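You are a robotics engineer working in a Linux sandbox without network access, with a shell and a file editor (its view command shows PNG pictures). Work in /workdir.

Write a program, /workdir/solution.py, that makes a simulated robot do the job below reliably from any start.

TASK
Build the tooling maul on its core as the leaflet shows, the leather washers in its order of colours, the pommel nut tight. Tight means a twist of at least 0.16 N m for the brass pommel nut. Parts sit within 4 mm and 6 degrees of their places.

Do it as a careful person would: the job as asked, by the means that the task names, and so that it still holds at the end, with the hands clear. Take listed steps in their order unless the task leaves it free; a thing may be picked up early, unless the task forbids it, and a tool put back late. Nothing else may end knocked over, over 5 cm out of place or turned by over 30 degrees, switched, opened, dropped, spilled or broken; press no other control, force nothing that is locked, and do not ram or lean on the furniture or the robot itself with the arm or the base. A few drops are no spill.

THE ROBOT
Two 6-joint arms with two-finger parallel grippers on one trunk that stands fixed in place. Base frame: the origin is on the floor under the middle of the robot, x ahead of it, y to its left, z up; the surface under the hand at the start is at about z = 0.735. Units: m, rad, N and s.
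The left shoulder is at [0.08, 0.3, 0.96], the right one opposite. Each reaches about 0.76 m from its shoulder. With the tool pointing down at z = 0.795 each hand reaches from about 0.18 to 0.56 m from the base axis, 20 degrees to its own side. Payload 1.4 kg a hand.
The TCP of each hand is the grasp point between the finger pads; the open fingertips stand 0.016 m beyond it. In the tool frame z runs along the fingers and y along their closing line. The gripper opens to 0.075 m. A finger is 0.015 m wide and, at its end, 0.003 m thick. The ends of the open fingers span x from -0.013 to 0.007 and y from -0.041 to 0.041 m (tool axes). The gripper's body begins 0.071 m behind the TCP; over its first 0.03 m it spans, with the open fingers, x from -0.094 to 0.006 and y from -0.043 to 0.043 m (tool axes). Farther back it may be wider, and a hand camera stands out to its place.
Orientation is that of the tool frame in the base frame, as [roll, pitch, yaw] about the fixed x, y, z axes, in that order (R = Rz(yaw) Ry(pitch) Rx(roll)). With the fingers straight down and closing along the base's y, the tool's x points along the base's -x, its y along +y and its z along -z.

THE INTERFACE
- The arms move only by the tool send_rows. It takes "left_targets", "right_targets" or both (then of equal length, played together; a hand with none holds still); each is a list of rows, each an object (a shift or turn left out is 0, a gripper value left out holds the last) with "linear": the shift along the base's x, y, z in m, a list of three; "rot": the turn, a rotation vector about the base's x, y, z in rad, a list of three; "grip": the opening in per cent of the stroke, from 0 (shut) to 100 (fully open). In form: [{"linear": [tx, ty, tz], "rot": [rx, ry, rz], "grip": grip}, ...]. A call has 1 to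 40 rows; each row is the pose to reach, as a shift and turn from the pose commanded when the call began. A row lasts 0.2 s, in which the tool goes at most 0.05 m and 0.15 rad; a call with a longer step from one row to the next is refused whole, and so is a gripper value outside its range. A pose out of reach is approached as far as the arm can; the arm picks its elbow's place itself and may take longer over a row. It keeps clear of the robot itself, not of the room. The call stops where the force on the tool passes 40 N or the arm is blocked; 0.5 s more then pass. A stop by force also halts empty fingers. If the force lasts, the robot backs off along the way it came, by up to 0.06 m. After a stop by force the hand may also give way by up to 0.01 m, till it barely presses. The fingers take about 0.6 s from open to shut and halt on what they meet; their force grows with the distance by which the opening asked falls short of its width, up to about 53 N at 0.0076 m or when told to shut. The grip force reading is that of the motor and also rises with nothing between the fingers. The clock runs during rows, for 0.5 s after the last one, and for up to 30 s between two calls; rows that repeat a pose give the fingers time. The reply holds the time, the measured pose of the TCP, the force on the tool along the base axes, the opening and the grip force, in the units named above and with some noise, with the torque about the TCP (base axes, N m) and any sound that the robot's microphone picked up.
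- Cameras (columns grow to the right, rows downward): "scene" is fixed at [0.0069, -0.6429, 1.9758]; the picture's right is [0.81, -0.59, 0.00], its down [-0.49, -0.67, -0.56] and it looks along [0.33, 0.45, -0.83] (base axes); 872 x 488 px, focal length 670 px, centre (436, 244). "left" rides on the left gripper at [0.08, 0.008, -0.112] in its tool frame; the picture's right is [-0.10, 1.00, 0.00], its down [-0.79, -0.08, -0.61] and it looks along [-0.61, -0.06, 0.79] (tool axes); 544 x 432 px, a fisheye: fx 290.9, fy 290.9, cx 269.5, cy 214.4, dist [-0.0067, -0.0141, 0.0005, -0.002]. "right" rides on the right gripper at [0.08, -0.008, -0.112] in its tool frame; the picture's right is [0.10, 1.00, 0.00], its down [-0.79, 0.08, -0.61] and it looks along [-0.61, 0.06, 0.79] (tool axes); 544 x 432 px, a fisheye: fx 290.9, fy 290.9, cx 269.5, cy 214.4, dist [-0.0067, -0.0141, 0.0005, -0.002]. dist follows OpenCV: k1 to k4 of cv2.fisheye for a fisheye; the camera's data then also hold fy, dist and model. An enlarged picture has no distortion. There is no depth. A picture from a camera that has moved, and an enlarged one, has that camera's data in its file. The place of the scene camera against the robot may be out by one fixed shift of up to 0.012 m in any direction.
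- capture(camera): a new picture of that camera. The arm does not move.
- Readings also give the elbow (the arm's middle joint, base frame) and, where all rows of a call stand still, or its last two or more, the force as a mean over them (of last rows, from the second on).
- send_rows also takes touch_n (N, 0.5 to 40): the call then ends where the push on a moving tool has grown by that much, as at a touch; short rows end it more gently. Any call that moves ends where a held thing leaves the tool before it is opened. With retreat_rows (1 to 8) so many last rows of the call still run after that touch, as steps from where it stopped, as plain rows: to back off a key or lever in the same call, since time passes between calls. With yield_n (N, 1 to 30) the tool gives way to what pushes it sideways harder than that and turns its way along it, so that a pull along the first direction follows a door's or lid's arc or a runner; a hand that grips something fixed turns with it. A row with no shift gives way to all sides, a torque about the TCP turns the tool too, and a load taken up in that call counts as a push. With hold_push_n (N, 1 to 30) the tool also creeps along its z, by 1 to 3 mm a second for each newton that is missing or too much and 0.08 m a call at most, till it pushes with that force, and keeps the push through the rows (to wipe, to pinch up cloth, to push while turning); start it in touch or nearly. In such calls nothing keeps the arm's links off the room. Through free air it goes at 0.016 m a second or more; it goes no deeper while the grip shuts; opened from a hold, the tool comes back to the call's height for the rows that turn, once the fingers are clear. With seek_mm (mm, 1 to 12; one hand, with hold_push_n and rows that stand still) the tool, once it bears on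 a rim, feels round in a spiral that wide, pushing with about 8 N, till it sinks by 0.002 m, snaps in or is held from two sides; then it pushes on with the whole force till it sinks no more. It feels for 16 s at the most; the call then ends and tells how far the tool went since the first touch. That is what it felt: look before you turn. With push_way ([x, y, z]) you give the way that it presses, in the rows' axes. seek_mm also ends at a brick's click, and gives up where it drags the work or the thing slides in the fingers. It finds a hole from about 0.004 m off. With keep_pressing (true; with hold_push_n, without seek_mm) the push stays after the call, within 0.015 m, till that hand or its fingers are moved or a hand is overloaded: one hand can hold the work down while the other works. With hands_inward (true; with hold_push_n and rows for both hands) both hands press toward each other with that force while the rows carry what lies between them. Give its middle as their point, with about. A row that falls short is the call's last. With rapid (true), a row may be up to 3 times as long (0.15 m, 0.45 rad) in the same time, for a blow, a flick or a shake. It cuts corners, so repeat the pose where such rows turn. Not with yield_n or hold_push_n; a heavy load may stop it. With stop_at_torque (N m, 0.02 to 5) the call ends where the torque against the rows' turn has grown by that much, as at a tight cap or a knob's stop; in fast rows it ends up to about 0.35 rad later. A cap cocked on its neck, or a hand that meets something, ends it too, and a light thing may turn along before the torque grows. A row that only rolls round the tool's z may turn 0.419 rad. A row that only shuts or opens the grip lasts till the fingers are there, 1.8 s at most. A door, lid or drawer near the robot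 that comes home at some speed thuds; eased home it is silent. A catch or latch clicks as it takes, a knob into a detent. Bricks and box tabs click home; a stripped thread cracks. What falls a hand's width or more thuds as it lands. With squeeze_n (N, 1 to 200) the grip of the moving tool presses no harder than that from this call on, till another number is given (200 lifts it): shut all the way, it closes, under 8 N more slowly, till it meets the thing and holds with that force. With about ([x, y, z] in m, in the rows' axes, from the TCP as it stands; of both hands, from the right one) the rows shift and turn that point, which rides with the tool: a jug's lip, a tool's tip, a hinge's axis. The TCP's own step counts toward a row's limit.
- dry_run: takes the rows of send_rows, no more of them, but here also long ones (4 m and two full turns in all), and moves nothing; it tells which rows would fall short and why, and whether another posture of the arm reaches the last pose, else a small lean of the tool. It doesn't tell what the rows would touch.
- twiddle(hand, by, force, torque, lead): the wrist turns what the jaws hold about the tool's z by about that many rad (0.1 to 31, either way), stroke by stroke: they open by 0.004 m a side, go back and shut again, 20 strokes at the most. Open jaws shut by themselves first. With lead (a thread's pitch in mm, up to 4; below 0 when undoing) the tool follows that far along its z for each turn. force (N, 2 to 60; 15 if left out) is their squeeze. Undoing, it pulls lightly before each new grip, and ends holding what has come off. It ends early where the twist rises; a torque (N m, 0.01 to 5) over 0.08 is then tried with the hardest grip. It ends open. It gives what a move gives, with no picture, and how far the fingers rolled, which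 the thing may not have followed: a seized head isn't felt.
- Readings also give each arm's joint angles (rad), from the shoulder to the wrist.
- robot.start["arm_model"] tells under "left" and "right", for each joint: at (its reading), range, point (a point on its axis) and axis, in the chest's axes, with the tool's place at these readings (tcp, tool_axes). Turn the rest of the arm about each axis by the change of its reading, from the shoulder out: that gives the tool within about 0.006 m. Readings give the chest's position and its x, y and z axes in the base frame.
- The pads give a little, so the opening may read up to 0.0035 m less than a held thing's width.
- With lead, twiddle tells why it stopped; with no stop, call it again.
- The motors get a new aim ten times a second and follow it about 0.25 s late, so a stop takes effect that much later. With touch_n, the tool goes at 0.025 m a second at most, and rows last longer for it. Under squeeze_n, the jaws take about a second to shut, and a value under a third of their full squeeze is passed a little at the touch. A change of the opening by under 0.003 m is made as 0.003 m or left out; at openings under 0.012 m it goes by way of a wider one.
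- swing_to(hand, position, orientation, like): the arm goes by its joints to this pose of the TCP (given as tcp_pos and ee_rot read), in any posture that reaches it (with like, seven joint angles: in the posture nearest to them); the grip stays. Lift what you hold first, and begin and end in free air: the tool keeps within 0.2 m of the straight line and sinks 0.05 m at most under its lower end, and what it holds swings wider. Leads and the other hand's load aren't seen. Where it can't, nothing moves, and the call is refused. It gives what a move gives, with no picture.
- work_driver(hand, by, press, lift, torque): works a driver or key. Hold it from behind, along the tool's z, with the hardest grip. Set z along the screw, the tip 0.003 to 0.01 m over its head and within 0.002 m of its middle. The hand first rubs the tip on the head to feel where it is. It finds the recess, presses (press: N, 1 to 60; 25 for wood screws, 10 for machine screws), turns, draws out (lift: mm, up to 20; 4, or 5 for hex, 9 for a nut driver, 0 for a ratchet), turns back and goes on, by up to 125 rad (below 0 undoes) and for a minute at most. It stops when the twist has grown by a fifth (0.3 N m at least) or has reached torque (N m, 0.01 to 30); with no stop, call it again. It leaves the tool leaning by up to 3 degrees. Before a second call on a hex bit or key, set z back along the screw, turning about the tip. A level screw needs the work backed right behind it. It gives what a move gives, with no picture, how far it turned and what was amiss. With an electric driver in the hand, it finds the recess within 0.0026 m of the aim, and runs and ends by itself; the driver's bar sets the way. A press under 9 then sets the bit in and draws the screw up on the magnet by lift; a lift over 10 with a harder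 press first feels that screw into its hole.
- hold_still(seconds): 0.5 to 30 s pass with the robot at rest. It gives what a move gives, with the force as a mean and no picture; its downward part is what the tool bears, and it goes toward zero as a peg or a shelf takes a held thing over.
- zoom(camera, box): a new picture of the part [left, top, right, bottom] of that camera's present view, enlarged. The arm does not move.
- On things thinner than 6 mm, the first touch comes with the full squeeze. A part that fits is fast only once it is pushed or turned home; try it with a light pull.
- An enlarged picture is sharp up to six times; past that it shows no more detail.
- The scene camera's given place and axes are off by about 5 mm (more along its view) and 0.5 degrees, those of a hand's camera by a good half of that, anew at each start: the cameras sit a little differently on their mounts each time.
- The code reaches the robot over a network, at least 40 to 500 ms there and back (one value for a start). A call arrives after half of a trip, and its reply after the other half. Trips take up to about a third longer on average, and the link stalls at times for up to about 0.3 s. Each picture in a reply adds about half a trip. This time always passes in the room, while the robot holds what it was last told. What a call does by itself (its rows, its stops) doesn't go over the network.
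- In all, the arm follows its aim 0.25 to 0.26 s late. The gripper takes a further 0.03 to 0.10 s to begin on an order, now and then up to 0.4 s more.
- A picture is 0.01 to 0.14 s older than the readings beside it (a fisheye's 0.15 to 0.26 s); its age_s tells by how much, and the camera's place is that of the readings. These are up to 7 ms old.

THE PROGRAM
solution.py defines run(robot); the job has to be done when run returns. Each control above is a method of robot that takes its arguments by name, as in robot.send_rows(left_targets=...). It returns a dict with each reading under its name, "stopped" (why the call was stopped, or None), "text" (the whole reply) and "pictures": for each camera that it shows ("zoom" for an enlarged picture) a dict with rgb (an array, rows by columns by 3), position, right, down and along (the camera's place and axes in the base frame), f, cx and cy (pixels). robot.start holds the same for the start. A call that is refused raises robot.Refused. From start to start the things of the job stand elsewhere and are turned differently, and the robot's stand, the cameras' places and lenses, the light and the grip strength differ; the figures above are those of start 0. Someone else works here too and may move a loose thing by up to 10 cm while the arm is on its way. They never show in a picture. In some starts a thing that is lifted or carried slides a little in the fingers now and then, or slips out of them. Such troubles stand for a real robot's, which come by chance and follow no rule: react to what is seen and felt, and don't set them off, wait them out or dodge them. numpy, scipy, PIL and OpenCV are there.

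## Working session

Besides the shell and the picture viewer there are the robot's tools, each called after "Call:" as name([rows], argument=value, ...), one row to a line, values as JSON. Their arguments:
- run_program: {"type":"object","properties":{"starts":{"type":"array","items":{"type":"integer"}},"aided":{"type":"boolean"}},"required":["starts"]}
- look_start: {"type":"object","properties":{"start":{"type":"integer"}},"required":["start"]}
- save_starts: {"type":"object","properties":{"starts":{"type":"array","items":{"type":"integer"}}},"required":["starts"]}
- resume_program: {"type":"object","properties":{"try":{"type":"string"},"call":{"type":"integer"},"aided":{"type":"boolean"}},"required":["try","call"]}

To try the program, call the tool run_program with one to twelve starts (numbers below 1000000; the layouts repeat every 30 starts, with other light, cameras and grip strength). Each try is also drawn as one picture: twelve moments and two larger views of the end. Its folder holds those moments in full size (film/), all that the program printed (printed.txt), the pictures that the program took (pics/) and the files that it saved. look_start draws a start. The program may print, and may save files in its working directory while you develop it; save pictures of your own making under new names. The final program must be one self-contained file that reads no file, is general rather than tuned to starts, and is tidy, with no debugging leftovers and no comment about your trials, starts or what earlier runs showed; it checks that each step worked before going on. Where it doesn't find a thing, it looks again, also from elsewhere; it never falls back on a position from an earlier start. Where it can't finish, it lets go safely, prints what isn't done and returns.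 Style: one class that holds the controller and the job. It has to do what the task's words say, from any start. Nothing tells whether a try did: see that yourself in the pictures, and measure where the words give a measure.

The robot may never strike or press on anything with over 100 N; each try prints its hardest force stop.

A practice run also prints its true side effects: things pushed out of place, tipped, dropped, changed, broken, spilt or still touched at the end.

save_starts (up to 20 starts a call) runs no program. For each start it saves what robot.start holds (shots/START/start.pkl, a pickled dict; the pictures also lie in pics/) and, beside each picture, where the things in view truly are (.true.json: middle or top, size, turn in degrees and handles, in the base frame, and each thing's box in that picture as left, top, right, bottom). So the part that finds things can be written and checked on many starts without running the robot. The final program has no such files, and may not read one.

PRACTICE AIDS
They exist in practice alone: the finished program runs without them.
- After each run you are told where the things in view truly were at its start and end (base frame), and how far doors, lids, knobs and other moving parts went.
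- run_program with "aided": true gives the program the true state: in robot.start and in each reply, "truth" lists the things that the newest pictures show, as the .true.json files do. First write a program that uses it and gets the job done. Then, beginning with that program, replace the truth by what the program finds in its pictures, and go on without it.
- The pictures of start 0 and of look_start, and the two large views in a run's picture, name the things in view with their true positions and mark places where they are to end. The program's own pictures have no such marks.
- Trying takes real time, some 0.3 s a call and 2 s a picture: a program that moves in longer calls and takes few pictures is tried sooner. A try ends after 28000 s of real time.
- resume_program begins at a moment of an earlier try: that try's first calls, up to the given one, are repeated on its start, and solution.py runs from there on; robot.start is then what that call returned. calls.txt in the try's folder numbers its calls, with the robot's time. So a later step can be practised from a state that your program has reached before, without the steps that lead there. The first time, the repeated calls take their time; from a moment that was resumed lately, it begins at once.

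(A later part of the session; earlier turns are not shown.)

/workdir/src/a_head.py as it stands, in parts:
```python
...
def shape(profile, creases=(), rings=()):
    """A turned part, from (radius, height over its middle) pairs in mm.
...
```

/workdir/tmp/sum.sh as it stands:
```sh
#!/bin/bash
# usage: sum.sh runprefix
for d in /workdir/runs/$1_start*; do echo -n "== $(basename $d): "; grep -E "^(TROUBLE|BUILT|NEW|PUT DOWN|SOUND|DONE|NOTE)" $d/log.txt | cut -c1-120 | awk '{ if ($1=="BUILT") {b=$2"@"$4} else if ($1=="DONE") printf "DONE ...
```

```bash
cd /workdir; cat src/g_core.py src/h_main.py
```

```text
    # ---- putting on the core

    def seen_core(self, arm, height):
        """Where the core's axis is at this height over its tip, as this arm makes it out."""
        return self.core(height) + arm.core_shift

    def on_core(self, arm, height):
        """The tool's pose that has the held part upright on the core, its foot at this height over the tip."""
        return seat(self.seen_core(arm, height + arm.load.form.foot), UP, bearing(arm, self.core(0))) @ arm.load.hold

    def outward(self, arm):
        return unit((self.core(0) - arm.points[0]) * [1, 1, 0])

    def sight_core(self, arm, view):
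        """Corrects how far to the side the arm makes out the core's end. Tells whether that shows."""
        heights = np.linspace(max(self.stack_top() - self.core(0)[2] + 0.003, -0.038), -0.002, 32)[:, None]
        axis, side = self.seen_core(arm, 0) + heights * UP, unit(np.cross(UP, self.core(0) - view.pos))
        radii = np.interp(heights, *CORE_RADII)
        points, tangents = np.vstack([axis - radii * side, axis + radii * side]), np.tile(UP, (64, 1))
        shift = slide(view, [(points, tangents)], 0.006, 0.0004)[1][0] @ side
        for reach in (0.001, 0.0006):
            step, score = snap([find_edges(view, points + shift * side, tangents, [side], reach)], [0.01])
            shift += step[0]
        self.debug_core(view, points + shift * side, shift, score)
        if score > 0.17:
            arm.core_shift = arm.core_shift + shift * side
        return score > 0.17

    def gauge(self, arm, part):
        """How far off the arm makes out the core's tip, by a part on top of the stack; None if that is not seen there."""
        seen = Rec(**{**vars(part), "centre": part.centre + arm.core_shift})
        others = [(seen.centre + by * UP, UP) for by in (-0.004, 0.004)]
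        if not self.look_again(arm, seen, 0.005, others) or seen.score < 0.4 or angle(seen.axis, UP) > 0.1:
            return None
        off = seen.centre + seen.axis * (self.core(0) - part.centre)[2] - self.seen_core(arm, 0)
        self.log("gauge", off * 1e3, off @ self.outward(arm) * 1e3, arm.core_shift @ self.outward(arm) * 1e3)
        return off if length(off[:2]) < 0.008 and abs(off[2]) < (0.0045 if part.kind == "washer" else 0.007) else None

    def line_up(self, arm):
        """Brings the held part upright over the core's tip."""
        part = arm.load
        for tolerance in np.linspace(0.0011, 0.0022, 6):
            self.settle(arm, self.on_core(arm, 0.011), 0.0008)
            low, high = self.seen_core(arm, -0.035), self.carried(arm).centre + part.form.top * UP
            view = self.zoom(arm, (low + high) / 2, max(length(high - low) / 2, part.form.radius) + 0.008)
            self.check_hold(arm, view)
            self.core_lost = not view or not self.sight_core(arm, view)
            if self.core_lost:
                raise Trouble("the core is not where it was")
            miss = (part.centre - part.form.foot * part.axis - self.seen_core(arm, 0.011)) * [1, 1, 0.4]
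            self.log("line up", miss * 1e3, arm.core_shift * 1e3, arm.lead[0] * 1e3)
            if length(miss) < tolerance and angle(part.axis, UP) < 0.035:
                return
        raise Trouble(f"could not line the {part.name} up with the core")

    def depth_on_core(self, arm):
        """How far the held part has gone over the core's tip, less how far the tip has pushed it aside."""
        part = Rec(**vars(self.carried(arm)))
        upright = self.look_again(arm, part, 0.006, swung(part, self.pose(arm)), pull=20) and angle(part.axis, UP) < 0.2
        off = self.seen_core(arm, part.form.foot) - part.centre
        self.log("depth", off[2] * 1e3, upright, -off @ self.outward(arm) * 1e3)
        return off[2] - max(length(off[:2]) - 0.0015, 0) if upright else -1

    def lower_on_tip(self, arm):
        """Lowers the part that is lined up. Tells whether it went over the tip."""
        self.move(arm, [backed(self.on_core(arm, -0.002), 0.0005), self.on_core(arm, -0.0095)], step=0.002)
        return self.depth_on_core(arm) > 0.004

    def enter(self, arm):
        """Takes the held part to the core and puts it over the tip; if it catches, a little farther out, then nearer."""
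        part = arm.load
        self.travel(arm, self.over_core(arm, part.form, part.hold))
        self.check_hold(arm)
        off = self.gauge(arm, self.built[-1]) if self.built else None
        if off is not None:
            arm.core_shift = arm.core_shift + 0.6 * off
        for farther in (0, 0.002, -0.004, 0.002):
            arm.core_shift = arm.core_shift + farther * self.outward(arm)
            self.line_up(arm)
            if self.start_nut(arm) if part.kind == "nut" else self.lower_on_tip(arm):
                return
            self.move(arm, [shifted(self.pose(arm), UP * 0.025)], step=0.005)
            self.travel(arm, self.over_core(arm, part.form, part.hold))
            self.check_hold(arm)
        self.core_lost = True
        raise Trouble(f"the {part.name} did not go on the core")

    def on_stack(self, arm, part):
        """Whether a part has come down on top of the stack; if in doubt, the hand looks again from elsewhere."""
        height = self.stack_top() + part.form.foot + (NUT_TRAVEL / 2 + NUT_GAP) * (part.kind == "nut")
        part.centre, part.axis = np.r_[self.stand.centre[:2], height], UP
        off = self.gauge(arm, part)
        if off is None:
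            out = length((self.core(0) - arm.points[0])[:2])
            self.travel(arm, self.station(arm, bearing(arm, self.core(0)), out - 0.09, height + 0.08, 0.7))
            off = self.gauge(arm, part)
        if off is None:
            return False
        if part.kind in FLAT:
            arm.core_shift = arm.core_shift + 0.6 * off * UP
        elif part.kind == "nut":
            part.centre = part.centre + arm.core_shift + off
        return True

    def thread(self, arm):
        """Takes the part that is on the tip down as far as the hand can go, and lets it slide home."""
        part = arm.load
        balls = apply(part.hold, HAND_BALLS[:, :3]) + UP * part.form.foot
        over = length(balls[:, :2]) < HAND_BALLS[:, 3] + 0.009
        lowest = (0.008 + HAND_BALLS[over, 3] - balls[over, 2]).max(initial=self.stack_top() - self.core(0)[2] + 0.003)
        self.log("lowest", lowest)
        if lowest < -0.012:
            self.send(arm, [self.on_core(arm, lowest)], step=0.01, touch_n=15)
        self.let_go(arm)
        self.move(arm, [shifted(backed(self.pose(arm), 0.07), UP * 0.02)], step=0.02)
        if not self.on_stack(arm, part):
            self.log("NOTE not seen on stack")
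            if not self.built or self.gauge(arm, self.built[-1]) is not None:
                raise Trouble(f"the {part.name} is not on the stack")
        self.built.append(part)

    # ---- the nut

    def start_nut(self, arm):
        """Presses the nut that is lined up lightly on the tip, and turns it back, then forward. Tells whether it is on."""
        self.move(arm, [backed(self.on_core(arm, -0.001), 0.0005), pressing(self.on_core(arm, -NUT_MOUTH), 0.008)], step=0.002)
        if self.depth_on_core(arm) < 0:
            return False
        centre, hold = self.seen_core(arm, arm.load.form.foot - NUT_MOUTH), pressing(arm.load.hold, 0.003)
        first, last = sweep(arm, centre, hold)
        arm.lead = np.zeros((2, 3))
        self.move(arm, arc(hold, [centre, centre], [heading(self.pose(arm)), first]), step=0.04)
        self.send(arm, arc(hold, [centre, centre], [first, last]), step=0.04, stop_at_torque=TWIST)
        return self.depth_on_core(arm) > 0.0025 or self.withstands_pull(arm)

    def withstands_pull(self, arm):
        """Whether the held part stays where it is under a light pull upward."""
        before = self.pose(arm)
        self.move(arm, [pressing(before, -0.016)], step=0.004)
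        rise = self.pose(arm)[2, 3] - before[2, 3]
        self.log("NOTE pull", rise)
        self.move(arm, [before], step=0.004)
        return rise < 0.004

    def clear_nut(self, arm):
        """Turns the open hand round the nut till it faces the core, and lifts it."""
        centre, yaw = self.built[-1].centre, heading(self.pose(arm))
        way = arc(inverse(seat(centre, UP, yaw)) @ self.pose(arm), [centre, centre], [yaw, bearing(arm, centre)])
        self.move(arm, [*way, above(way[-1], 0.04)], step=0.03)

    def find_nut(self, arm):
        """Where the nut stands on the core, as this arm makes it out."""
        nut = Rec(**vars(self.built[-1]))
        if not self.look_again(arm, nut, 0.006) or angle(nut.axis, UP) > 0.1:
            raise Trouble("the nut does not stand on the core")
        self.built[-1].centre = nut.centre
        return nut.centre

    def screw_down(self):
        """Turns the nut stroke by stroke, till it is down on the washers and has twice stopped the hand by its twist.

        After a setback the fingers squeeze harder and press the nut down."""
        nut, opening = self.built[-1], TURNING_GRIP.opening
        holds = planned_hold(nut.form, TURNING_GRIP, np.radians([50, 55, 60, 65]))
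        arm, hold = max(product(self.arms, holds), key=lambda way: np.subtract(*sweep(way[0], nut.centre, way[1])))
        first, last = sweep(arm, nut.centre, hold)
        self.log("SCREW", arm.name, np.degrees([first, last]), np.degrees(angle(hold[:3, 2], -UP)))
        self.park_both()
        self.grip(arm, opening)
        self.travel(arm, seat(nut.centre + UP * 0.03, UP, last) @ hold)
        self.move(arm, [seat(self.find_nut(arm), UP, last) @ hold], step=0.01)
        end, drift = self.find_nut(arm), None
        advance = PITCH * (first - last) / (2 * np.pi)
        heights, stops = [], 0
        while len(heights) * advance < 0.005 or heights[-int(0.005 / advance)] - heights[-1] > 0.0015:
            self.move(arm, arc(hold, [nut.centre] * 2, [heading(self.pose(arm)), first]), step=0.04)
            centre = self.find_nut(arm)
            drift = end - centre if drift is None else drift
            heights.append(centre[2])
            down = centre[2] - arm.core_shift[2] - nut.form.foot - self.stack_top() < NUT_GAP + 0.0035
            self.move(arm, [seat(centre, UP, first) @ hold])
            self.grip(arm, 0, squeeze_n=TURNING_GRIP.squeeze + 5 * self.setbacks)
            stroke = arc(pressing(hold, 0.003 * bool(self.setbacks)), [centre, centre + drift - advance * UP], [first, last])
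            stopped = self.send(arm, stroke, step=0.04, stop_at_torque=TWIST)
            self.log("STROKE", len(heights), (centre - self.core(0)) * 1e3, down, stopped, first - heading(self.pose(arm)), self.last[arm.name + "_wrist_torque"])
            self.send(arm, [self.pose(arm)], opening, rest=3)
            stops = stops + 1 if stopped and "torque" in stopped else 0
            if down and stops >= 2:
                self.clear_nut(arm)
                return
        raise Trouble("the nut did not come tight")

    # ---- the job

    def free_hand(self, arm):
        """Empties a hand and takes it off the mat. A part that is on the core, or has fallen on it, stays there."""
        part = arm.load and self.carried(arm)
        off = part and part.centre - self.seen_core(arm, part.form.foot)
        if part and self.holds(arm, part):
            if length(off[:2]) > 0.012 or off[2] > -0.004:
                self.put_down(arm)
            else:
                self.leave_on_core(arm)
            return
        arm.load, arm.lead = None, np.zeros((2, 3))
        self.send(arm, [self.pose(arm)], arm.opening + 0.015 * (arm.shut and arm.opening > 0.005), rest=3)
        low = self.mat_z + 0.09 - self.pose(arm)[2, 3]
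        if low > 0:
            self.send(arm, [above(self.pose(arm), low)], step=0.015)
        if part and length(off[:2]) < 0.04 and self.on_stack(arm, part):
            self.built.append(part)

    def recover(self):
        """Frees both hands after a setback, and looks again at what is in doubt."""
        for arm in self.arms:
            self.free_hand(arm)
        if self.core_lost:
            self.park_both()
            self.find_stand()
        if len(self.built) == len(LEAFLET) and self.setbacks > 1:
            self.park_both()
            if not self.on_stack(self.main_arm(), self.built[-1]):
                self.built.pop()

    def leave_on_core(self, arm):
        if arm.load.kind == "nut":
            self.built.append(self.let_go(arm))
            self.clear_nut(arm)
        else:
            self.thread(arm)

    def advance(self):
        """Does the next step of the leaflet."""
        if len(self.built) == len(LEAFLET):
            self.screw_down()
            self.tight = True
            return
        arm = self.fetch(LEAFLET[len(self.built)])
        self.enter(arm)
        self.leave_on_core(arm)

    def build(self):
        while not self.tight:
            try:
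                if self.setbacks:
                    self.recover()
                self.advance()
                self.setbacks = 0
                self.debug_built()
            except (Trouble, self.robot.Refused) as trouble:
                self.log("TROUBLE", trouble)
                self.setbacks += 1
                if self.setbacks > MOST_SETBACKS:
                    raise

    def withdraw(self):
        """Ends with both hands empty and clear of the work. What cannot be laid down elsewhere is set down below the hand."""
        for arm in self.arms:
            with suppress(Trouble):
                self.free_hand(arm)
            if arm.load:
                drop = self.carried(arm).centre[2] - arm.load.form.foot - self.mat_z
                self.send(arm, [shifted(self.pose(arm), -drop * UP)], step=0.005, touch_n=12)
                self.let_go(arm)
                self.send(arm, [above(self.pose(arm), HOVER)], step=0.015)
        with suppress(Trouble):
            self.park_both()

    def work(self):
        try:
            self.find_cameras()
            self.survey()
            self.build()
            print("The maul is built and its pommel nut is tight.")
        except Exception as error:
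            left = [f"put on the {name}" for name in LEAFLET[len(self.built):]] + ["tighten the nut"]
            print(f"Gave up, as {error}. Not done: {', '.join(left)}.")
        self.withdraw()


def run(robot):
    MaulBuilder(robot).work()
```

Call:
run_program(starts=[107,91,110,92,114,112,108,95])

```text
start 107: the program ran to its end; ended at 1580 s after 1096 calls; force stops 0; side effects: none; picture: runs/043_start107/film.png
truly, at the start (base frame, m): cream maul head middle [0.5, 0.228, 0.777], turned -64.0 degrees; brass guard middle [0.625, -0.004, 0.75], turned 96.0 degrees; black leather washer middle [0.441, 0.446, 0.748], turned 104.0 degrees; burgundy leather washer middle [0.455, -0.221, 0.748], turned -111.0 degrees; tan leather washer middle [0.372, 0.277, 0.748], turned -13.0 degrees; tan leather washer middle [0.337, -0.001, 0.748], turned -170.0 degrees; tan leather washer middle [0.53, 0.46, 0.748], turned 119.0 degrees; burgundy leather washer middle [0.327, -0.066, 0.748], turned 179.0 degrees; black leather washer middle [0.566, 0.034, 0.748], turned 165.0 degrees; tan leather washer middle [0.313, 0.251, 0.744], turned 81.0 degrees; tan leather washer middle [0.386, 0.16, 0.748], turned -133.0 degrees; black leather washer middle [0.515, -0.188, 0.748], turned -116.0 degrees; burgundy leather washer middle [0.415, -0.162, 0.748], turned -40.0 degrees; tan leather washer middle [0.625, 0.386, 0.748], turned -97.0 degrees; tan leather washer middle [0.336, -0.149, 0.748], turned 72.0 degrees; tan leather washer middle [0.441, 0.354, 0.748], turned 99.0 degrees
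truly, at the end (base frame, m): cream maul head middle [0.5, 0.107, 0.801], turned -93.0 degrees; brass guard middle [0.5, 0.106, 0.84], turned 83.0 degrees; black leather washer middle [0.501, 0.106, 0.85], turned 57.0 degrees; burgundy leather washer middle [0.5, 0.107, 0.961], turned -90.0 degrees; tan leather washer middle [0.5, 0.107, 0.866], turned -33.0 degrees; tan leather washer middle [0.5, 0.107, 0.905], turned -134.0 degrees; tan leather washer middle [0.5, 0.107, 0.937], turned 67.0 degrees; burgundy leather washer middle [0.501, 0.107, 0.858], turned -135.0 degrees; black leather washer middle [0.5, 0.107, 0.921], turned 133.0 degrees; tan leather washer middle [0.5, 0.107, 0.953], turned 118.0 degrees; tan leather washer middle [0.501, 0.107, 0.881], turned -136.0 degrees; black leather washer middle [0.5, 0.107, 0.969], turned -90.0 degrees; burgundy leather washer middle [0.5, 0.107, 0.929], turned -10.0 degrees; tan leather washer middle [0.5, 0.107, 0.945], turned -146.0 degrees; tan leather washer middle [0.5, 0.107, 0.913], turned 104.0 degrees; tan leather washer middle [0.501, 0.107, 0.874], turned 67.0 degrees

start 91: the program ran to its end; ended at 1491 s after 1019 calls; force stops 0; side effects: none; picture: runs/043_start91/film.png
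truly, at the start (base frame, m): cream maul head middle [0.61, 0.137, 0.777], turned -90.0 degrees; brass guard middle [0.661, -0.269, 0.75], turned -62.0 degrees; black leather washer middle [0.377, -0.088, 0.748], turned -87.0 degrees; burgundy leather washer middle [0.363, -0.004, 0.744], turned 65.0 degrees; tan leather washer middle [0.52, 0.345, 0.748], turned -105.0 degrees; tan leather washer middle [0.424, 0.045, 0.748], turned -51.0 degrees; tan leather washer middle [0.634, 0.258, 0.748], turned -173.0 degrees; burgundy leather washer middle [0.408, -0.323, 0.748], turned -36.0 degrees; black leather washer middle [0.425, 0.122, 0.748], turned 147.0 degrees; tan leather washer middle [0.622, -0.059, 0.748], turned -125.0 degrees; tan leather washer middle [0.577, 0.288, 0.748], turned 64.0 degrees; black leather washer middle [0.605, -0.349, 0.748], turned 179.0 degrees; burgundy leather washer middle [0.376, -0.159, 0.748], turned -4.0 degrees; tan leather washer middle [0.675, 0.158, 0.748], turned 58.0 degrees; tan leather washer middle [0.441, -0.047, 0.748], turned -167.0 degrees; tan leather washer middle [0.392, 0.305, 0.748], turned -167.0 degrees
truly, at the end (base frame, m): cream maul head middle [0.55, 0.007, 0.801], turned -102.0 degrees; brass guard middle [0.55, 0.007, 0.84], turned -31.0 degrees; black leather washer middle [0.55, 0.007, 0.897], turned -64.0 degrees; burgundy leather washer middle [0.55, 0.007, 0.929], turned 110.0 degrees; tan leather washer middle [0.55, 0.007, 0.881], turned -146.0 degrees; tan leather washer middle [0.55, 0.007, 0.874], turned -52.0 degrees; tan leather washer middle [0.55, 0.007, 0.937], turned 162.0 degrees; burgundy leather washer middle [0.55, 0.007, 0.889], turned 2.0 degrees; black leather washer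 middle [0.55, 0.007, 0.85], turned 145.0 degrees; tan leather washer middle [0.55, 0.007, 0.953], turned -124.0 degrees; tan leather washer middle [0.55, 0.007, 0.913], turned 38.0 degrees; black leather washer middle [0.55, 0.007, 0.969], turned -122.0 degrees; burgundy leather washer middle [0.55, 0.007, 0.858], turned 13.0 degrees; tan leather washer middle [0.55, 0.007, 0.945], turned 41.0 degrees; tan leather washer middle [0.55, 0.007, 0.905], turned -142.0 degrees; tan leather washer middle [0.55, 0.007, 0.866], turned 164.0 degrees

start 110: the program ran to its end; ended at 1961 s after 1259 calls; force stops 0; side effects: none; picture: runs/043_start110/film.png
truly, at the start (base frame, m): cream maul head middle [0.594, 0.191, 0.777], turned 20.0 degrees; brass guard middle [0.531, -0.254, 0.75], turned 138.0 degrees; black leather washer middle [0.379, 0.23, 0.748], turned 148.0 degrees; burgundy leather washer middle [0.552, -0.034, 0.748], turned -147.0 degrees; tan leather washer middle [0.524, 0.409, 0.748], turned -128.0 degrees; tan leather washer middle [0.578, 0.125, 0.748], turned -173.0 degrees; tan leather washer middle [0.522, 0.479, 0.747], turned -32.0 degrees; burgundy leather washer middle [0.644, 0.12, 0.748], turned 97.0 degrees; black leather washer middle [0.37, 0.058, 0.748], turned 39.0 degrees; tan leather washer middle [0.581, 0.421, 0.748], turned 5.0 degrees; tan leather washer middle [0.575, 0.344, 0.748], turned -104.0 degrees; black leather washer middle [0.323, -0.048, 0.747], turned 126.0 degrees; burgundy leather washer middle [0.532, -0.139, 0.748], turned 174.0 degrees; tan leather washer middle [0.434, 0.466, 0.748], turned -157.0 degrees; tan leather washer middle [0.477, -0.017, 0.748], turned 169.0 degrees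; tan leather washer middle [0.336, 0.294, 0.748], turned 117.0 degrees
truly, at the end (base frame, m): cream maul head middle [0.5, 0.107, 0.801], turned 10.0 degrees; brass guard middle [0.5, 0.107, 0.84], turned 147.0 degrees; black leather washer middle [0.5, 0.107, 0.85], turned 135.0 degrees; burgundy leather washer middle [0.5, 0.107, 0.889], turned -134.0 degrees; tan leather washer middle [0.5, 0.107, 0.866], turned -162.0 degrees; tan leather washer middle [0.5, 0.107, 0.945], turned -157.0 degrees; tan leather washer middle [0.5, 0.107, 0.953], turned -133.0 degrees; burgundy leather washer middle [0.5, 0.107, 0.961], turned 103.0 degrees; black leather washer middle [0.5, 0.107, 0.921], turned 56.0 degrees; tan leather washer middle [0.5, 0.107, 0.881], turned -30.0 degrees; tan leather washer middle [0.5, 0.107, 0.905], turned -131.0 degrees; black leather washer middle [0.5, 0.107, 0.969], turned -179.0 degrees; burgundy leather washer middle [0.5, 0.107, 0.929], turned -165.0 degrees; tan leather washer middle [0.5, 0.107, 0.874], turned 137.0 degrees; tan leather washer middle [0.5, 0.107, 0.913], turned -166.0 degrees; tan leather washer middle [0.5, 0.107, 0.937], turned 66.0 degrees

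start 92: the program ran to its end; ended at 1613 s after 1041 calls; force stops 0; side effects: none; picture: runs/043_start92/film.png
truly, at the start (base frame, m): cream maul head middle [0.513, 0.428, 0.777], turned -59.0 degrees; brass guard middle [0.558, -0.082, 0.75], turned -172.0 degrees; black leather washer middle [0.656, 0.067, 0.748], turned 100.0 degrees; burgundy leather washer middle [0.372, 0.052, 0.747], turned -130.0 degrees; tan leather washer middle [0.391, 0.424, 0.748], turned 71.0 degrees; tan leather washer middle [0.381, 0.199, 0.748], turned 26.0 degrees; tan leather washer middle [0.621, 0.439, 0.748], turned 173.0 degrees; burgundy leather washer middle [0.395, -0.163, 0.748], turned -157.0 degrees; black leather washer middle [0.368, 0.307, 0.745], turned 17.0 degrees; tan leather washer middle [0.639, 0.347, 0.748], turned -178.0 degrees; tan leather washer middle [0.69, 0.136, 0.748], turned -57.0 degrees; burgundy leather washer middle [0.463, -0.148, 0.748], turned -95.0 degrees; tan leather washer middle [0.538, 0.34, 0.748], turned 142.0 degrees; tan leather washer middle [0.47, -0.004, 0.748], turned 122.0 degrees; tan leather washer middle [0.69, 0.341, 0.748], turned 3.0 degrees; burgundy leather washer middle [0.481, 0.143, 0.748], turned 34.0 degrees
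truly, at the end (base frame, m): cream maul head middle [0.55, 0.107, 0.801], turned -95.0 degrees; brass guard middle [0.55, 0.107, 0.84], turned -155.0 degrees; black leather washer middle [0.55, 0.107, 0.921], turned 136.0 degrees; burgundy leather washer middle [0.55, 0.107, 0.961], turned -87.0 degrees; tan leather washer middle [0.55, 0.107, 0.874], turned 31.0 degrees; tan leather washer middle [0.55, 0.107, 0.866], turned 24.0 degrees; tan leather washer middle [0.55, 0.107, 0.913], turned 138.0 degrees; burgundy leather washer middle [0.55, 0.107, 0.889], turned -132.0 degrees; black leather washer middle [0.55, 0.107, 0.897], turned -64.0 degrees; tan leather washer middle [0.55, 0.107, 0.937], turned 159.0 degrees; tan leather washer middle [0.55, 0.107, 0.953], turned -52.0 degrees; black leather washer middle [0.55, 0.107, 0.969], turned -117.0 degrees; burgundy leather washer middle [0.55, 0.107, 0.929], turned -67.0 degrees; tan leather washer middle [0.55, 0.107, 0.881], turned 129.0 degrees; tan leather washer middle [0.55, 0.107, 0.905], turned 148.0 degrees; tan leather washer middle [0.55, 0.107, 0.945], turned -25.0 degrees

start 114: the program ran to its end; ended at 1623 s after 1001 calls; force stops 0; side effects: none; picture: runs/043_start114/film.png
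truly, at the start (base frame, m): cream maul head middle [0.461, 0.167, 0.777], turned 61.0 degrees; brass guard middle [0.504, 0.057, 0.75], turned -45.0 degrees; black leather washer middle [0.551, 0.285, 0.748], turned -6.0 degrees; burgundy leather washer middle [0.346, 0.015, 0.748], turned 73.0 degrees; tan leather washer middle [0.576, 0.019, 0.748], turned 61.0 degrees; tan leather washer middle [0.359, -0.31, 0.748], turned -124.0 degrees; tan leather washer middle [0.491, 0.257, 0.745], turned 99.0 degrees; burgundy leather washer middle [0.349, -0.199, 0.748], turned -39.0 degrees; black leather washer middle [0.608, -0.061, 0.748], turned -135.0 degrees; tan leather washer middle [0.761, 0.164, 0.748], turned -16.0 degrees; tan leather washer middle [0.715, 0.025, 0.748], turned 89.0 degrees; black leather washer middle [0.26, -0.295, 0.748], turned 26.0 degrees; burgundy leather washer middle [0.349, -0.105, 0.748], turned -157.0 degrees; tan leather washer middle [0.551, 0.162, 0.748], turned -149.0 degrees; tan leather washer middle [0.181, -0.054, 0.745], turned 75.0 degrees; tan leather washer middle [0.689, 0.234, 0.748], turned 168.0 degrees
truly, at the end (base frame, m): cream maul head middle [0.465, -0.03, 0.801], turned 43.0 degrees; brass guard middle [0.464, -0.03, 0.84], turned -33.0 degrees; black leather washer middle [0.465, -0.03, 0.85], turned -42.0 degrees; burgundy leather washer middle [0.465, -0.03, 0.929], turned 75.0 degrees; tan leather washer middle [0.465, -0.03, 0.881], turned 53.0 degrees; tan leather washer middle [0.464, -0.031, 0.866], turned -77.0 degrees; tan leather washer middle [0.465, -0.03, 0.913], turned 47.0 degrees; burgundy leather washer middle [0.464, -0.031, 0.858], turned -32.0 degrees; black leather washer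 middle [0.465, -0.03, 0.921], turned -130.0 degrees; tan leather washer middle [0.465, -0.03, 0.945], turned -42.0 degrees; tan leather washer middle [0.465, -0.03, 0.937], turned 75.0 degrees; black leather washer middle [0.464, -0.03, 0.969], turned 130.0 degrees; burgundy leather washer middle [0.465, -0.031, 0.889], turned -165.0 degrees; tan leather washer middle [0.464, -0.031, 0.874], turned -167.0 degrees; tan leather washer middle [0.464, -0.03, 0.953], turned 138.0 degrees; tan leather washer middle [0.465, -0.03, 0.905], turned 137.0 degrees

start 112: the program ran to its end; ended at 1577 s after 1085 calls; force stops 0; side effects: none; picture: runs/043_start112/film.png
truly, at the start (base frame, m): cream maul head middle [0.358, 0.215, 0.774], turned -78.0 degrees; brass guard middle [0.496, -0.134, 0.75], turned -73.0 degrees; black leather washer middle [0.542, 0.39, 0.748], turned 115.0 degrees; burgundy leather washer middle [0.508, -0.279, 0.748], turned 163.0 degrees; tan leather washer middle [0.444, 0.115, 0.748], turned 83.0 degrees; tan leather washer middle [0.397, -0.06, 0.748], turned -46.0 degrees; tan leather washer middle [0.636, -0.006, 0.748], turned -48.0 degrees; burgundy leather washer middle [0.668, -0.21, 0.748], turned 101.0 degrees; black leather washer middle [0.677, 0.13, 0.748], turned 127.0 degrees; tan leather washer middle [0.592, 0.144, 0.748], turned 26.0 degrees; tan leather washer middle [0.53, -0.015, 0.748], turned -34.0 degrees; black leather washer middle [0.47, -0.218, 0.748], turned 17.0 degrees; burgundy leather washer middle [0.462, -0.031, 0.748], turned 81.0 degrees; tan leather washer middle [0.472, 0.223, 0.748], turned 7.0 degrees; tan leather washer middle [0.437, -0.28, 0.748], turned 63.0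 degrees; tan leather washer middle [0.676, 0.357, 0.748], turned -124.0 degrees
truly, at the end (base frame, m): cream maul head middle [0.55, 0.056, 0.801], turned -113.0 degrees; brass guard middle [0.55, 0.057, 0.84], turned -57.0 degrees; black leather washer middle [0.55, 0.056, 0.85], turned 78.0 degrees; burgundy leather washer middle [0.55, 0.057, 0.929], turned -172.0 degrees; tan leather washer middle [0.55, 0.057, 0.874], turned 86.0 degrees; tan leather washer middle [0.55, 0.057, 0.881], turned -26.0 degrees; tan leather washer middle [0.55, 0.057, 0.953], turned -23.0 degrees; burgundy leather washer middle [0.55, 0.057, 0.961], turned 126.0 degrees; black leather washer middle [0.55, 0.057, 0.921], turned 129.0 degrees; tan leather washer middle [0.55, 0.057, 0.913], turned 40.0 degrees; tan leather washer middle [0.55, 0.057, 0.945], turned -93.0 degrees; black leather washer middle [0.55, 0.057, 0.897], turned 41.0 degrees; burgundy leather washer middle [0.55, 0.056, 0.889], turned 86.0 degrees; tan leather washer middle [0.55, 0.057, 0.866], turned -6.0 degrees; tan leather washer middle [0.55, 0.057, 0.937], turned 96.0 degrees; tan leather washer middle [0.55, 0.057, 0.905], turned -157.0 degrees

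start 108: the program ran to its end; ended at 1731 s after 1062 calls; force stops 0; side effects: none; picture: runs/043_start108/film.png
truly, at the start (base frame, m): cream maul head middle [0.584, 0.247, 0.777], turned 153.0 degrees; brass guard middle [0.688, -0.189, 0.75], turned -167.0 degrees; black leather washer middle [0.437, -0.114, 0.748], turned 103.0 degrees; burgundy leather washer middle [0.391, -0.206, 0.748], turned -142.0 degrees; tan leather washer middle [0.494, 0.243, 0.748], turned -169.0 degrees; tan leather washer middle [0.637, 0.072, 0.748], turned -110.0 degrees; tan leather washer middle [0.629, 0.342, 0.748], turned -77.0 degrees; burgundy leather washer middle [0.381, -0.057, 0.748], turned 67.0 degrees; black leather washer middle [0.373, 0.021, 0.747], turned 32.0 degrees; tan leather washer middle [0.437, 0.326, 0.748], turned 69.0 degrees; tan leather washer middle [0.675, 0.228, 0.748], turned -171.0 degrees; black leather washer middle [0.447, -0.327, 0.748], turned -9.0 degrees; burgundy leather washer middle [0.458, -0.242, 0.748], turned 132.0 degrees; tan leather washer middle [0.491, 0.328, 0.748], turned 5.0 degrees; tan leather washer middle [0.49, -0.046, 0.748], turned 117.0 degrees; tan leather washer middle [0.631, 0.013, 0.748], turned -72.0 degrees
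truly, at the end (base frame, m): cream maul head middle [0.55, 0.007, 0.801], turned 127.0 degrees; brass guard middle [0.55, 0.007, 0.84], turned -143.0 degrees; black leather washer middle [0.55, 0.007, 0.897], turned 111.0 degrees; burgundy leather washer middle [0.55, 0.007, 0.858], turned -121.0 degrees; tan leather washer middle [0.55, 0.007, 0.881], turned 173.0 degrees; tan leather washer middle [0.55, 0.007, 0.945], turned -100.0 degrees; tan leather washer middle [0.55, 0.008, 0.913], turned -110.0 degrees; burgundy leather washer middle [0.55, 0.008, 0.929], turned 59.0 degrees; black leather washer middle [0.55, 0.007, 0.969], turned -56.0 degrees; tan leather washer middle [0.549, 0.007, 0.866], turned 38.0 degrees; tan leather washer middle [0.55, 0.007, 0.937], turned 173.0 degrees; black leather washer middle [0.55, 0.007, 0.85], turned 28.0 degrees; burgundy leather washer middle [0.55, 0.007, 0.889], turned 157.0 degrees; tan leather washer middle [0.55, 0.008, 0.874], turned -28.0 degrees; tan leather washer middle [0.55, 0.007, 0.905], turned 101.0 degrees; tan leather washer middle [0.55, 0.007, 0.953], turned -52.0 degrees

start 95: the program ran to its end; ended at 1413 s after 1002 calls; force stops 0; side effects: none; picture: runs/043_start95/film.png
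truly, at the start (base frame, m): cream maul head middle [0.624, 0.11, 0.777], turned -61.0 degrees; brass guard middle [0.465, -0.208, 0.75], turned 38.0 degrees; black leather washer middle [0.647, 0.26, 0.748], turned 103.0 degrees; burgundy leather washer middle [0.606, -0.252, 0.748], turned 34.0 degrees; tan leather washer middle [0.389, 0.073, 0.748], turned -151.0 degrees; tan leather washer middle [0.383, -0.386, 0.748], turned 52.0 degrees; tan leather washer middle [0.572, -0.051, 0.748], turned 76.0 degrees; burgundy leather washer middle [0.418, -0.097, 0.748], turned 97.0 degrees; black leather washer middle [0.338, -0.014, 0.748], turned -50.0 degrees; tan leather washer middle [0.422, 0.196, 0.748], turned -170.0 degrees; tan leather washer middle [0.575, 0.326, 0.748], turned -68.0 degrees; black leather washer middle [0.501, -0.28, 0.748], turned 89.0 degrees; burgundy leather washer middle [0.515, -0.129, 0.748], turned 38.0 degrees; tan leather washer middle [0.444, 0.301, 0.748], turned 8.0 degrees; tan leather washer middle [0.644, -0.124, 0.748], turned -113.0 degrees; tan leather washer middle [0.5, 0.28, 0.748], turned 26.0 degrees
truly, at the end (base frame, m): cream maul head middle [0.5, -0.043, 0.801], turned -78.0 degrees; brass guard middle [0.5, -0.043, 0.84], turned 67.0 degrees; black leather washer middle [0.5, -0.043, 0.969], turned 76.0 degrees; burgundy leather washer middle [0.5, -0.043, 0.929], turned 56.0 degrees; tan leather washer middle [0.5, -0.043, 0.881], turned -149.0 degrees; tan leather washer middle [0.5, -0.043, 0.866], turned 100.0 degrees; tan leather washer middle [0.5, -0.043, 0.953], turned 86.0 degrees; burgundy leather washer middle [0.5, -0.043, 0.858], turned 100.0 degrees; black leather washer middle [0.5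, -0.043, 0.897], turned -63.0 degrees; tan leather washer middle [0.5, -0.043, 0.874], turned 171.0 degrees; tan leather washer middle [0.5, -0.043, 0.945], turned -146.0 degrees; black leather washer middle [0.5, -0.043, 0.921], turned 139.0 degrees; burgundy leather washer middle [0.5, -0.043, 0.961], turned 31.0 degrees; tan leather washer middle [0.5, -0.043, 0.913], turned -37.0 degrees; tan leather washer middle [0.5, -0.043, 0.937], turned -83.0 degrees; tan leather washer middle [0.5, -0.043, 0.905], turned -7.0 degrees
```

```bash
cd /workdir; tmp/sum.sh 043; ls runs/043_start107; ls runs/043_start107/film; cat runs/043_start107/printed.txt | head
```

```text
== 043_start107: 
  [after 1@325] TROUBLE the guard is no longer where it was 
  [after 14@727] TROUBLE lost sight of the tan 
  [after 14@727] TROUBLE the tan is no longer where it was 
  [after 14@727] NEW tan [0.5396 0.3932 0.7477] 
  [after 17@893] PUT DOWN [ 0.4667 -0.0765  0.7611] 0 DONE@1096 last 19@1092
== 043_start108: 
  [after ] TROUBLE the head is no longer where it was 
  [after ] NEW head [0.631  0.2719 0.7755] DONE@1062 last 19@1058
== 043_start110: 
  [after 1@473] TROUBLE lost sight of the guard 
  [after 1@473] TROUBLE the guard is no longer where it was 
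  [after 1@473] NEW guard [ 0.4576 -0.214   0.7488] 
  [after 14@928] PUT DOWN [0.5891 0.1734 0.7621] 0 
  [after 15@978] NEW tan [0.5224 0.4877 0.7467] 
  [after 18@1095] NOTE pull 0.0019 DONE@1259 last 19@1255
== 043_start112: 
  [after 1@326] TROUBLE the guard is no longer where it was 
  [after 1@326] NEW guard [ 0.4849 -0.0832  0.7478] 
  [after 15@765] PUT DOWN [ 0.4389 -0.0064  0.7633] 0 
  [after 16@814] PUT DOWN [ 0.5976 -0.0848  0.7613] 0 
  [after 17@866] PUT DOWN [ 0.5367 -0.1452  0.7641] 0 DONE@1085 last 19@1081
== 043_start114: DONE@1001 last 19@997
== 043_start91: DONE@1019 last 19@1015
== 043_start92: 
  [after 18@856] PUT DOWN [ 0.4968 -0.0769  0.7624] 0 
  [after 18@856] NOTE pull 0.0015 DONE@1041 last 19@1037
== 043_start95: DONE@1002 last 19@998
calls.txt
end.pkl
film
film.png
ids0.jpg
ids1.jpg
ids2.jpg
ids3.jpg
log.txt
pics
printed.txt
recs.pkl
solution.py
state0.pkl
state1.pkl
state10.pkl
state11.pkl
state12.pkl
state13.pkl
state14.pkl
state15.pkl
state16.pkl
state17.pkl
state18.pkl
state19.pkl
state19t.pkl
state2.pkl
state3.pkl
state4.pkl
state5.pkl
state6.pkl
state7.pkl
state8.pkl
state9.pkl
survey0.jpg
survey1.jpg
00_0s.png
01_48s.png
02_101s.png
03_158s.png
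04_257s.png
05_397s.png
06_546s.png
07_715s.png
08_885s.png
09_1091s.png
10_1348s.png
11_1580s.png
```

View /workdir/runs/043_start110/film.png

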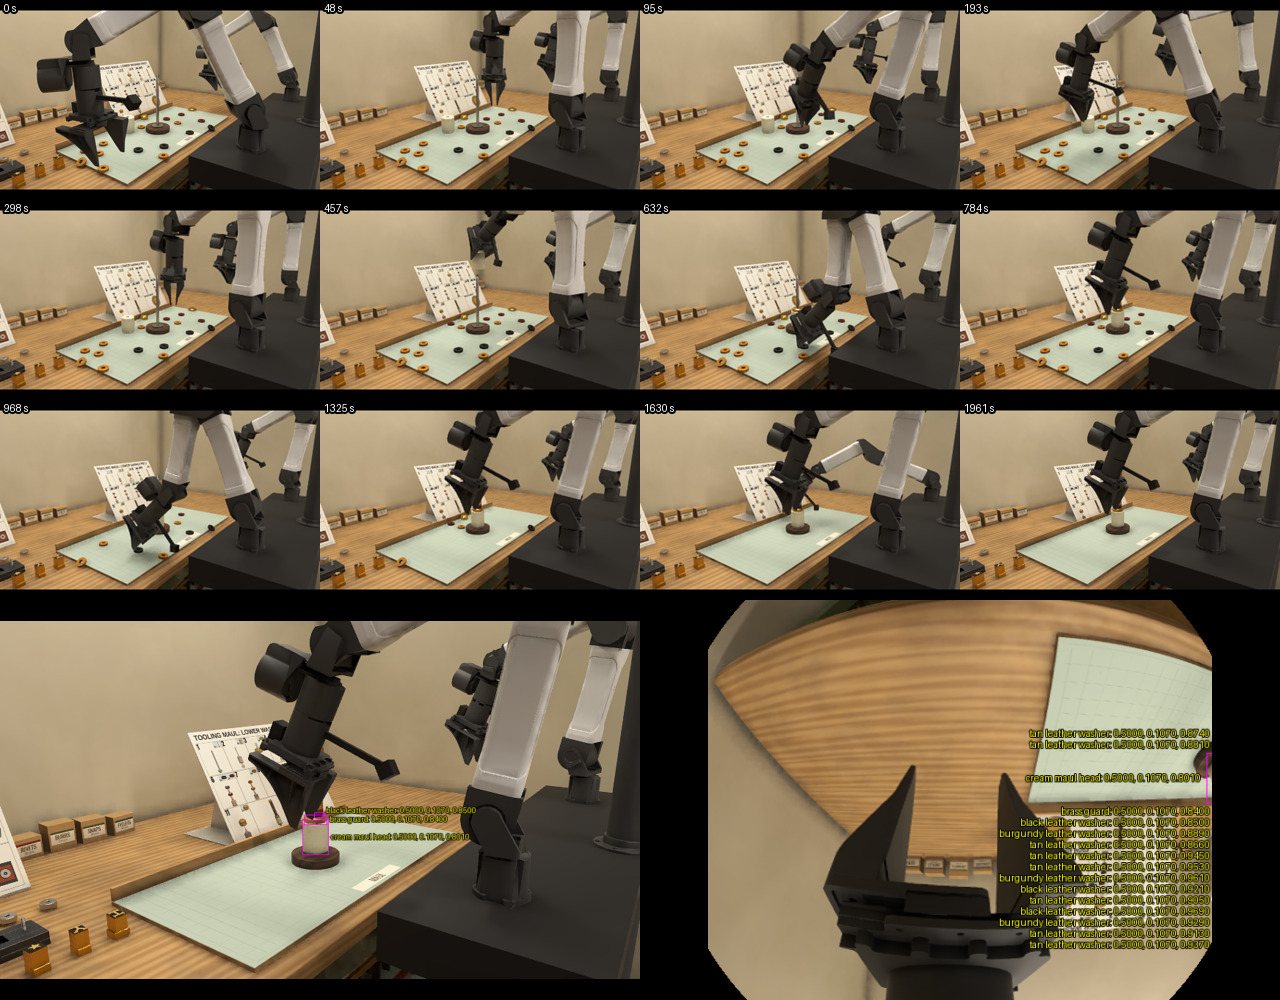

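```bash
cd /workdir; for d in runs/043_start*; do echo $d; grep STROKE $d/log.txt | tail -4 | cut -c1-200; done; ls runs/043_start110/pics | tail -5
```

```text
runs/043_start107
STROKE 15 [3.5581 0.8021 0.2998] True None 2.1777 [0.16, 0.01, 0.05]
STROKE 16 [ 2.9438 -0.2726 -0.5564] True None 2.1704 [0.19, 0.05, 0.07]
STROKE 17 [ 2.9372 -0.9326 -0.9557] True stopped in row 15 (left hand): the torque grew by the amount asked; the commanded pose is now the measured one 1.6004 [0.04, 0.05, -0.04]
STROKE 18 [ 3.475  -0.0583 -1.468 ] True stopped in row 3 (left hand): the torque grew by the amount asked; the commanded pose is now the measured one 0.1261 [0.05, -0.07, -0.08]
runs/043_start108
STROKE 18 [ 2.1767 -0.0718  4.1631] True None 1.9102 [0.03, -0.13, 0.09]
STROKE 19 [ 2.4681 -0.1961  2.6665] True None 1.9093 [-0.05, -0.07, 0.12]
STROKE 20 [ 1.5082 -0.4164  2.1912] True stopped in row 5 (left hand): the torque grew by the amount asked; the commanded pose is now the measured one 0.4615 [0.0, -0.03, -0.01]
STROKE 21 [ 1.6848 -0.1036  2.3781] True stopped in row 5 (left hand): the torque grew by the amount asked; the commanded pose is now the measured one 0.3929 [-0.04, -0.13, -0.18]
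runs/043_start110
STROKE 15 [ 3.1167 -0.0192  0.3151] True None 2.2588 [0.02, 0.03, 0.06]
STROKE 16 [ 3.2165  0.3593 -0.1041] True None 2.2563 [0.05, 0.04, 0.05]
STROKE 17 [ 3.147  -0.0379 -0.7964] True stopped in row 8 (left hand): the torque grew by the amount asked; the commanded pose is now the measured one 0.8375 [-0.02, -0.09, -0.06]
STROKE 18 [ 3.4165  0.184  -0.9756] True stopped in row 6 (left hand): the torque grew by the amount asked; the commanded pose is now the measured one 0.4064 [0.02, -0.07, -0.09]
runs/043_start112
STROKE 16 [ 1.0669 -1.6162  0.4012] True None 2.0859 [-0.06, -0.06, 0.09]
STROKE 17 [ 1.3596 -1.5492 -0.1027] True None 2.0875 [0.19, 0.03, 0.06]
STROKE 18 [ 1.076  -1.7692 -0.5523] True stopped in row 8 (left hand): the torque grew by the amount asked; the commanded pose is now the measured one 0.7343 [-0.04, -0.11, -0.01]
STROKE 19 [ 1.1686 -1.5228 -0.6562] True stopped in row 3 (left hand): the torque grew by the amount asked; the commanded pose is now the measured one 0.2039 [-0.04, -0.08, -0.01]
runs/043_start114
STROKE 14 [ 2.2817 -0.3778  2.0313] True None 2.2591 [-0.04, -0.06, 0.06]
STROKE 15 [ 2.2241 -0.1051  1.363 ] True None 2.2586 [-0.03, -0.07, 0.05]
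STROKE 16 [2.3754 0.0495 0.8619] True stopped in row 20 (left hand): the torque grew by the amount asked; the commanded pose is now the measured one 2.2272 [0.11, -0.04, 0.04]
STROKE 17 [ 2.2329 -0.5142  0.8336] True stopped in row 4 (left hand): the torque grew by the amount asked; the commanded pose is now the measured one 0.1994 [-0.03, 0.04, -0.24]
runs/043_start91
STROKE 18 [-1.0422 -1.1604  0.8277] True None 1.9063 [-0.06, -0.14, 0.01]
STROKE 19 [-0.7654 -1.1678  1.1395] True None 1.9094 [0.02, -0.1, 0.13]
STROKE 20 [-1.1527 -1.686   0.5244] True stopped in row 6 (left hand): the torque grew by the amount asked; the commanded pose is now the measured one 0.6072 [-0.05, -0.14, -0.01]
STROKE 21 [-0.273  -1.7866  0.9409] True stopped in row 4 (left hand): the torque grew by the amount asked; the commanded pose is now the measured one 0.1769 [-0.05, 0.01, -0.08]
runs/043_start92
STROKE 15 [ 2.8045 -0.5935  1.593 ] True None 2.1779 [-0.16, -0.12, 0.03]
STROKE 16 [ 2.586  -0.7344  1.2666] True None 2.1786 [-0.08, -0.1, 0.06]
STROKE 17 [ 1.3963 -2.339   0.441 ] True stopped in row 14 (left hand): the torque grew by the amount asked; the commanded pose is now the measured one 1.5092 [0.08, 0.1, 0.0]
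STROKE 18 [ 0.9638 -2.117   0.1772] True stopped in row 6 (left hand): the torque grew by the amount asked; the commanded pose is now the measured one 0.4239 [-0.01, -0.06, -0.03]
runs/043_start95
STROKE 15 [ 0.73   -0.6042 -0.6437] True None 2.2614 [-0.01, 0.04, 0.08]
STROKE 16 [ 0.6199 -0.2974 -0.9311] True None 2.2551 [0.09, -0.05, 0.23]
STROKE 17 [ 0.7652 -0.5693 -1.5354] True stopped in row 3 (right hand): the torque grew by the amount asked; the commanded pose is now the measured one 0.2512 [0.13, -0.03, -0.01]
STROKE 18 [ 0.9982 -0.4305 -1.5721] True stopped in row 3 (right hand): the torque grew by the amount asked; the commanded pose is now the measured one 0.1052 [0.04, -0.08, -0.02]
991_zoom.png
998_zoom.json
998_zoom.png
999_left.json
999_left.png
```

```bash
cd /workdir; cat > tmp/last.py <<'E'
import sys,glob,os,cv2,numpy as np
ims=[]
for d in sorted(glob.glob(f'/workdir/runs/{sys.argv[1]}_start*')):
    zs=sorted(glob.glob(d+'/pics/*_zoom.png'),key=lambda p:int(os.path.basename(p).split('_')[0]))
    a=cv2.resize(cv2.imread(zs[-1])[::-1,::-1],(240,240),interpolation=cv2.INTER_AREA)
    f=cv2.imread(sorted(glob.glob(d+'/film/*.png'))[-1]); 
    f=cv2.resize(f,None,fx=240/f.shape[0],fy=240/f.shape[0],interpolation=cv2.INTER_AREA)
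    im=np.hstack([a,f]).copy(); cv2.putText(im,d.split('_')[-1],(4,16),0,.55,(0,0,255),2); ims.append(im)
ims+=[ims[0]*0]*(-len(ims)%2)
cv2.imwrite('/workdir/tmp/v.png',np.vstack([np.hstack(ims[i:i+2]) for i in range(0,len(ims),2)]))
E
python3 tmp/last.py 043; ls runs/043_start110/pics | wc -l; tail -3 runs/043_start110/calls.txt | cut -c1-300
```

```text
1360
1257 1955.8 s send_rows
1258 1959.4 s send_rows
1259 1960.7 s hold_still
```

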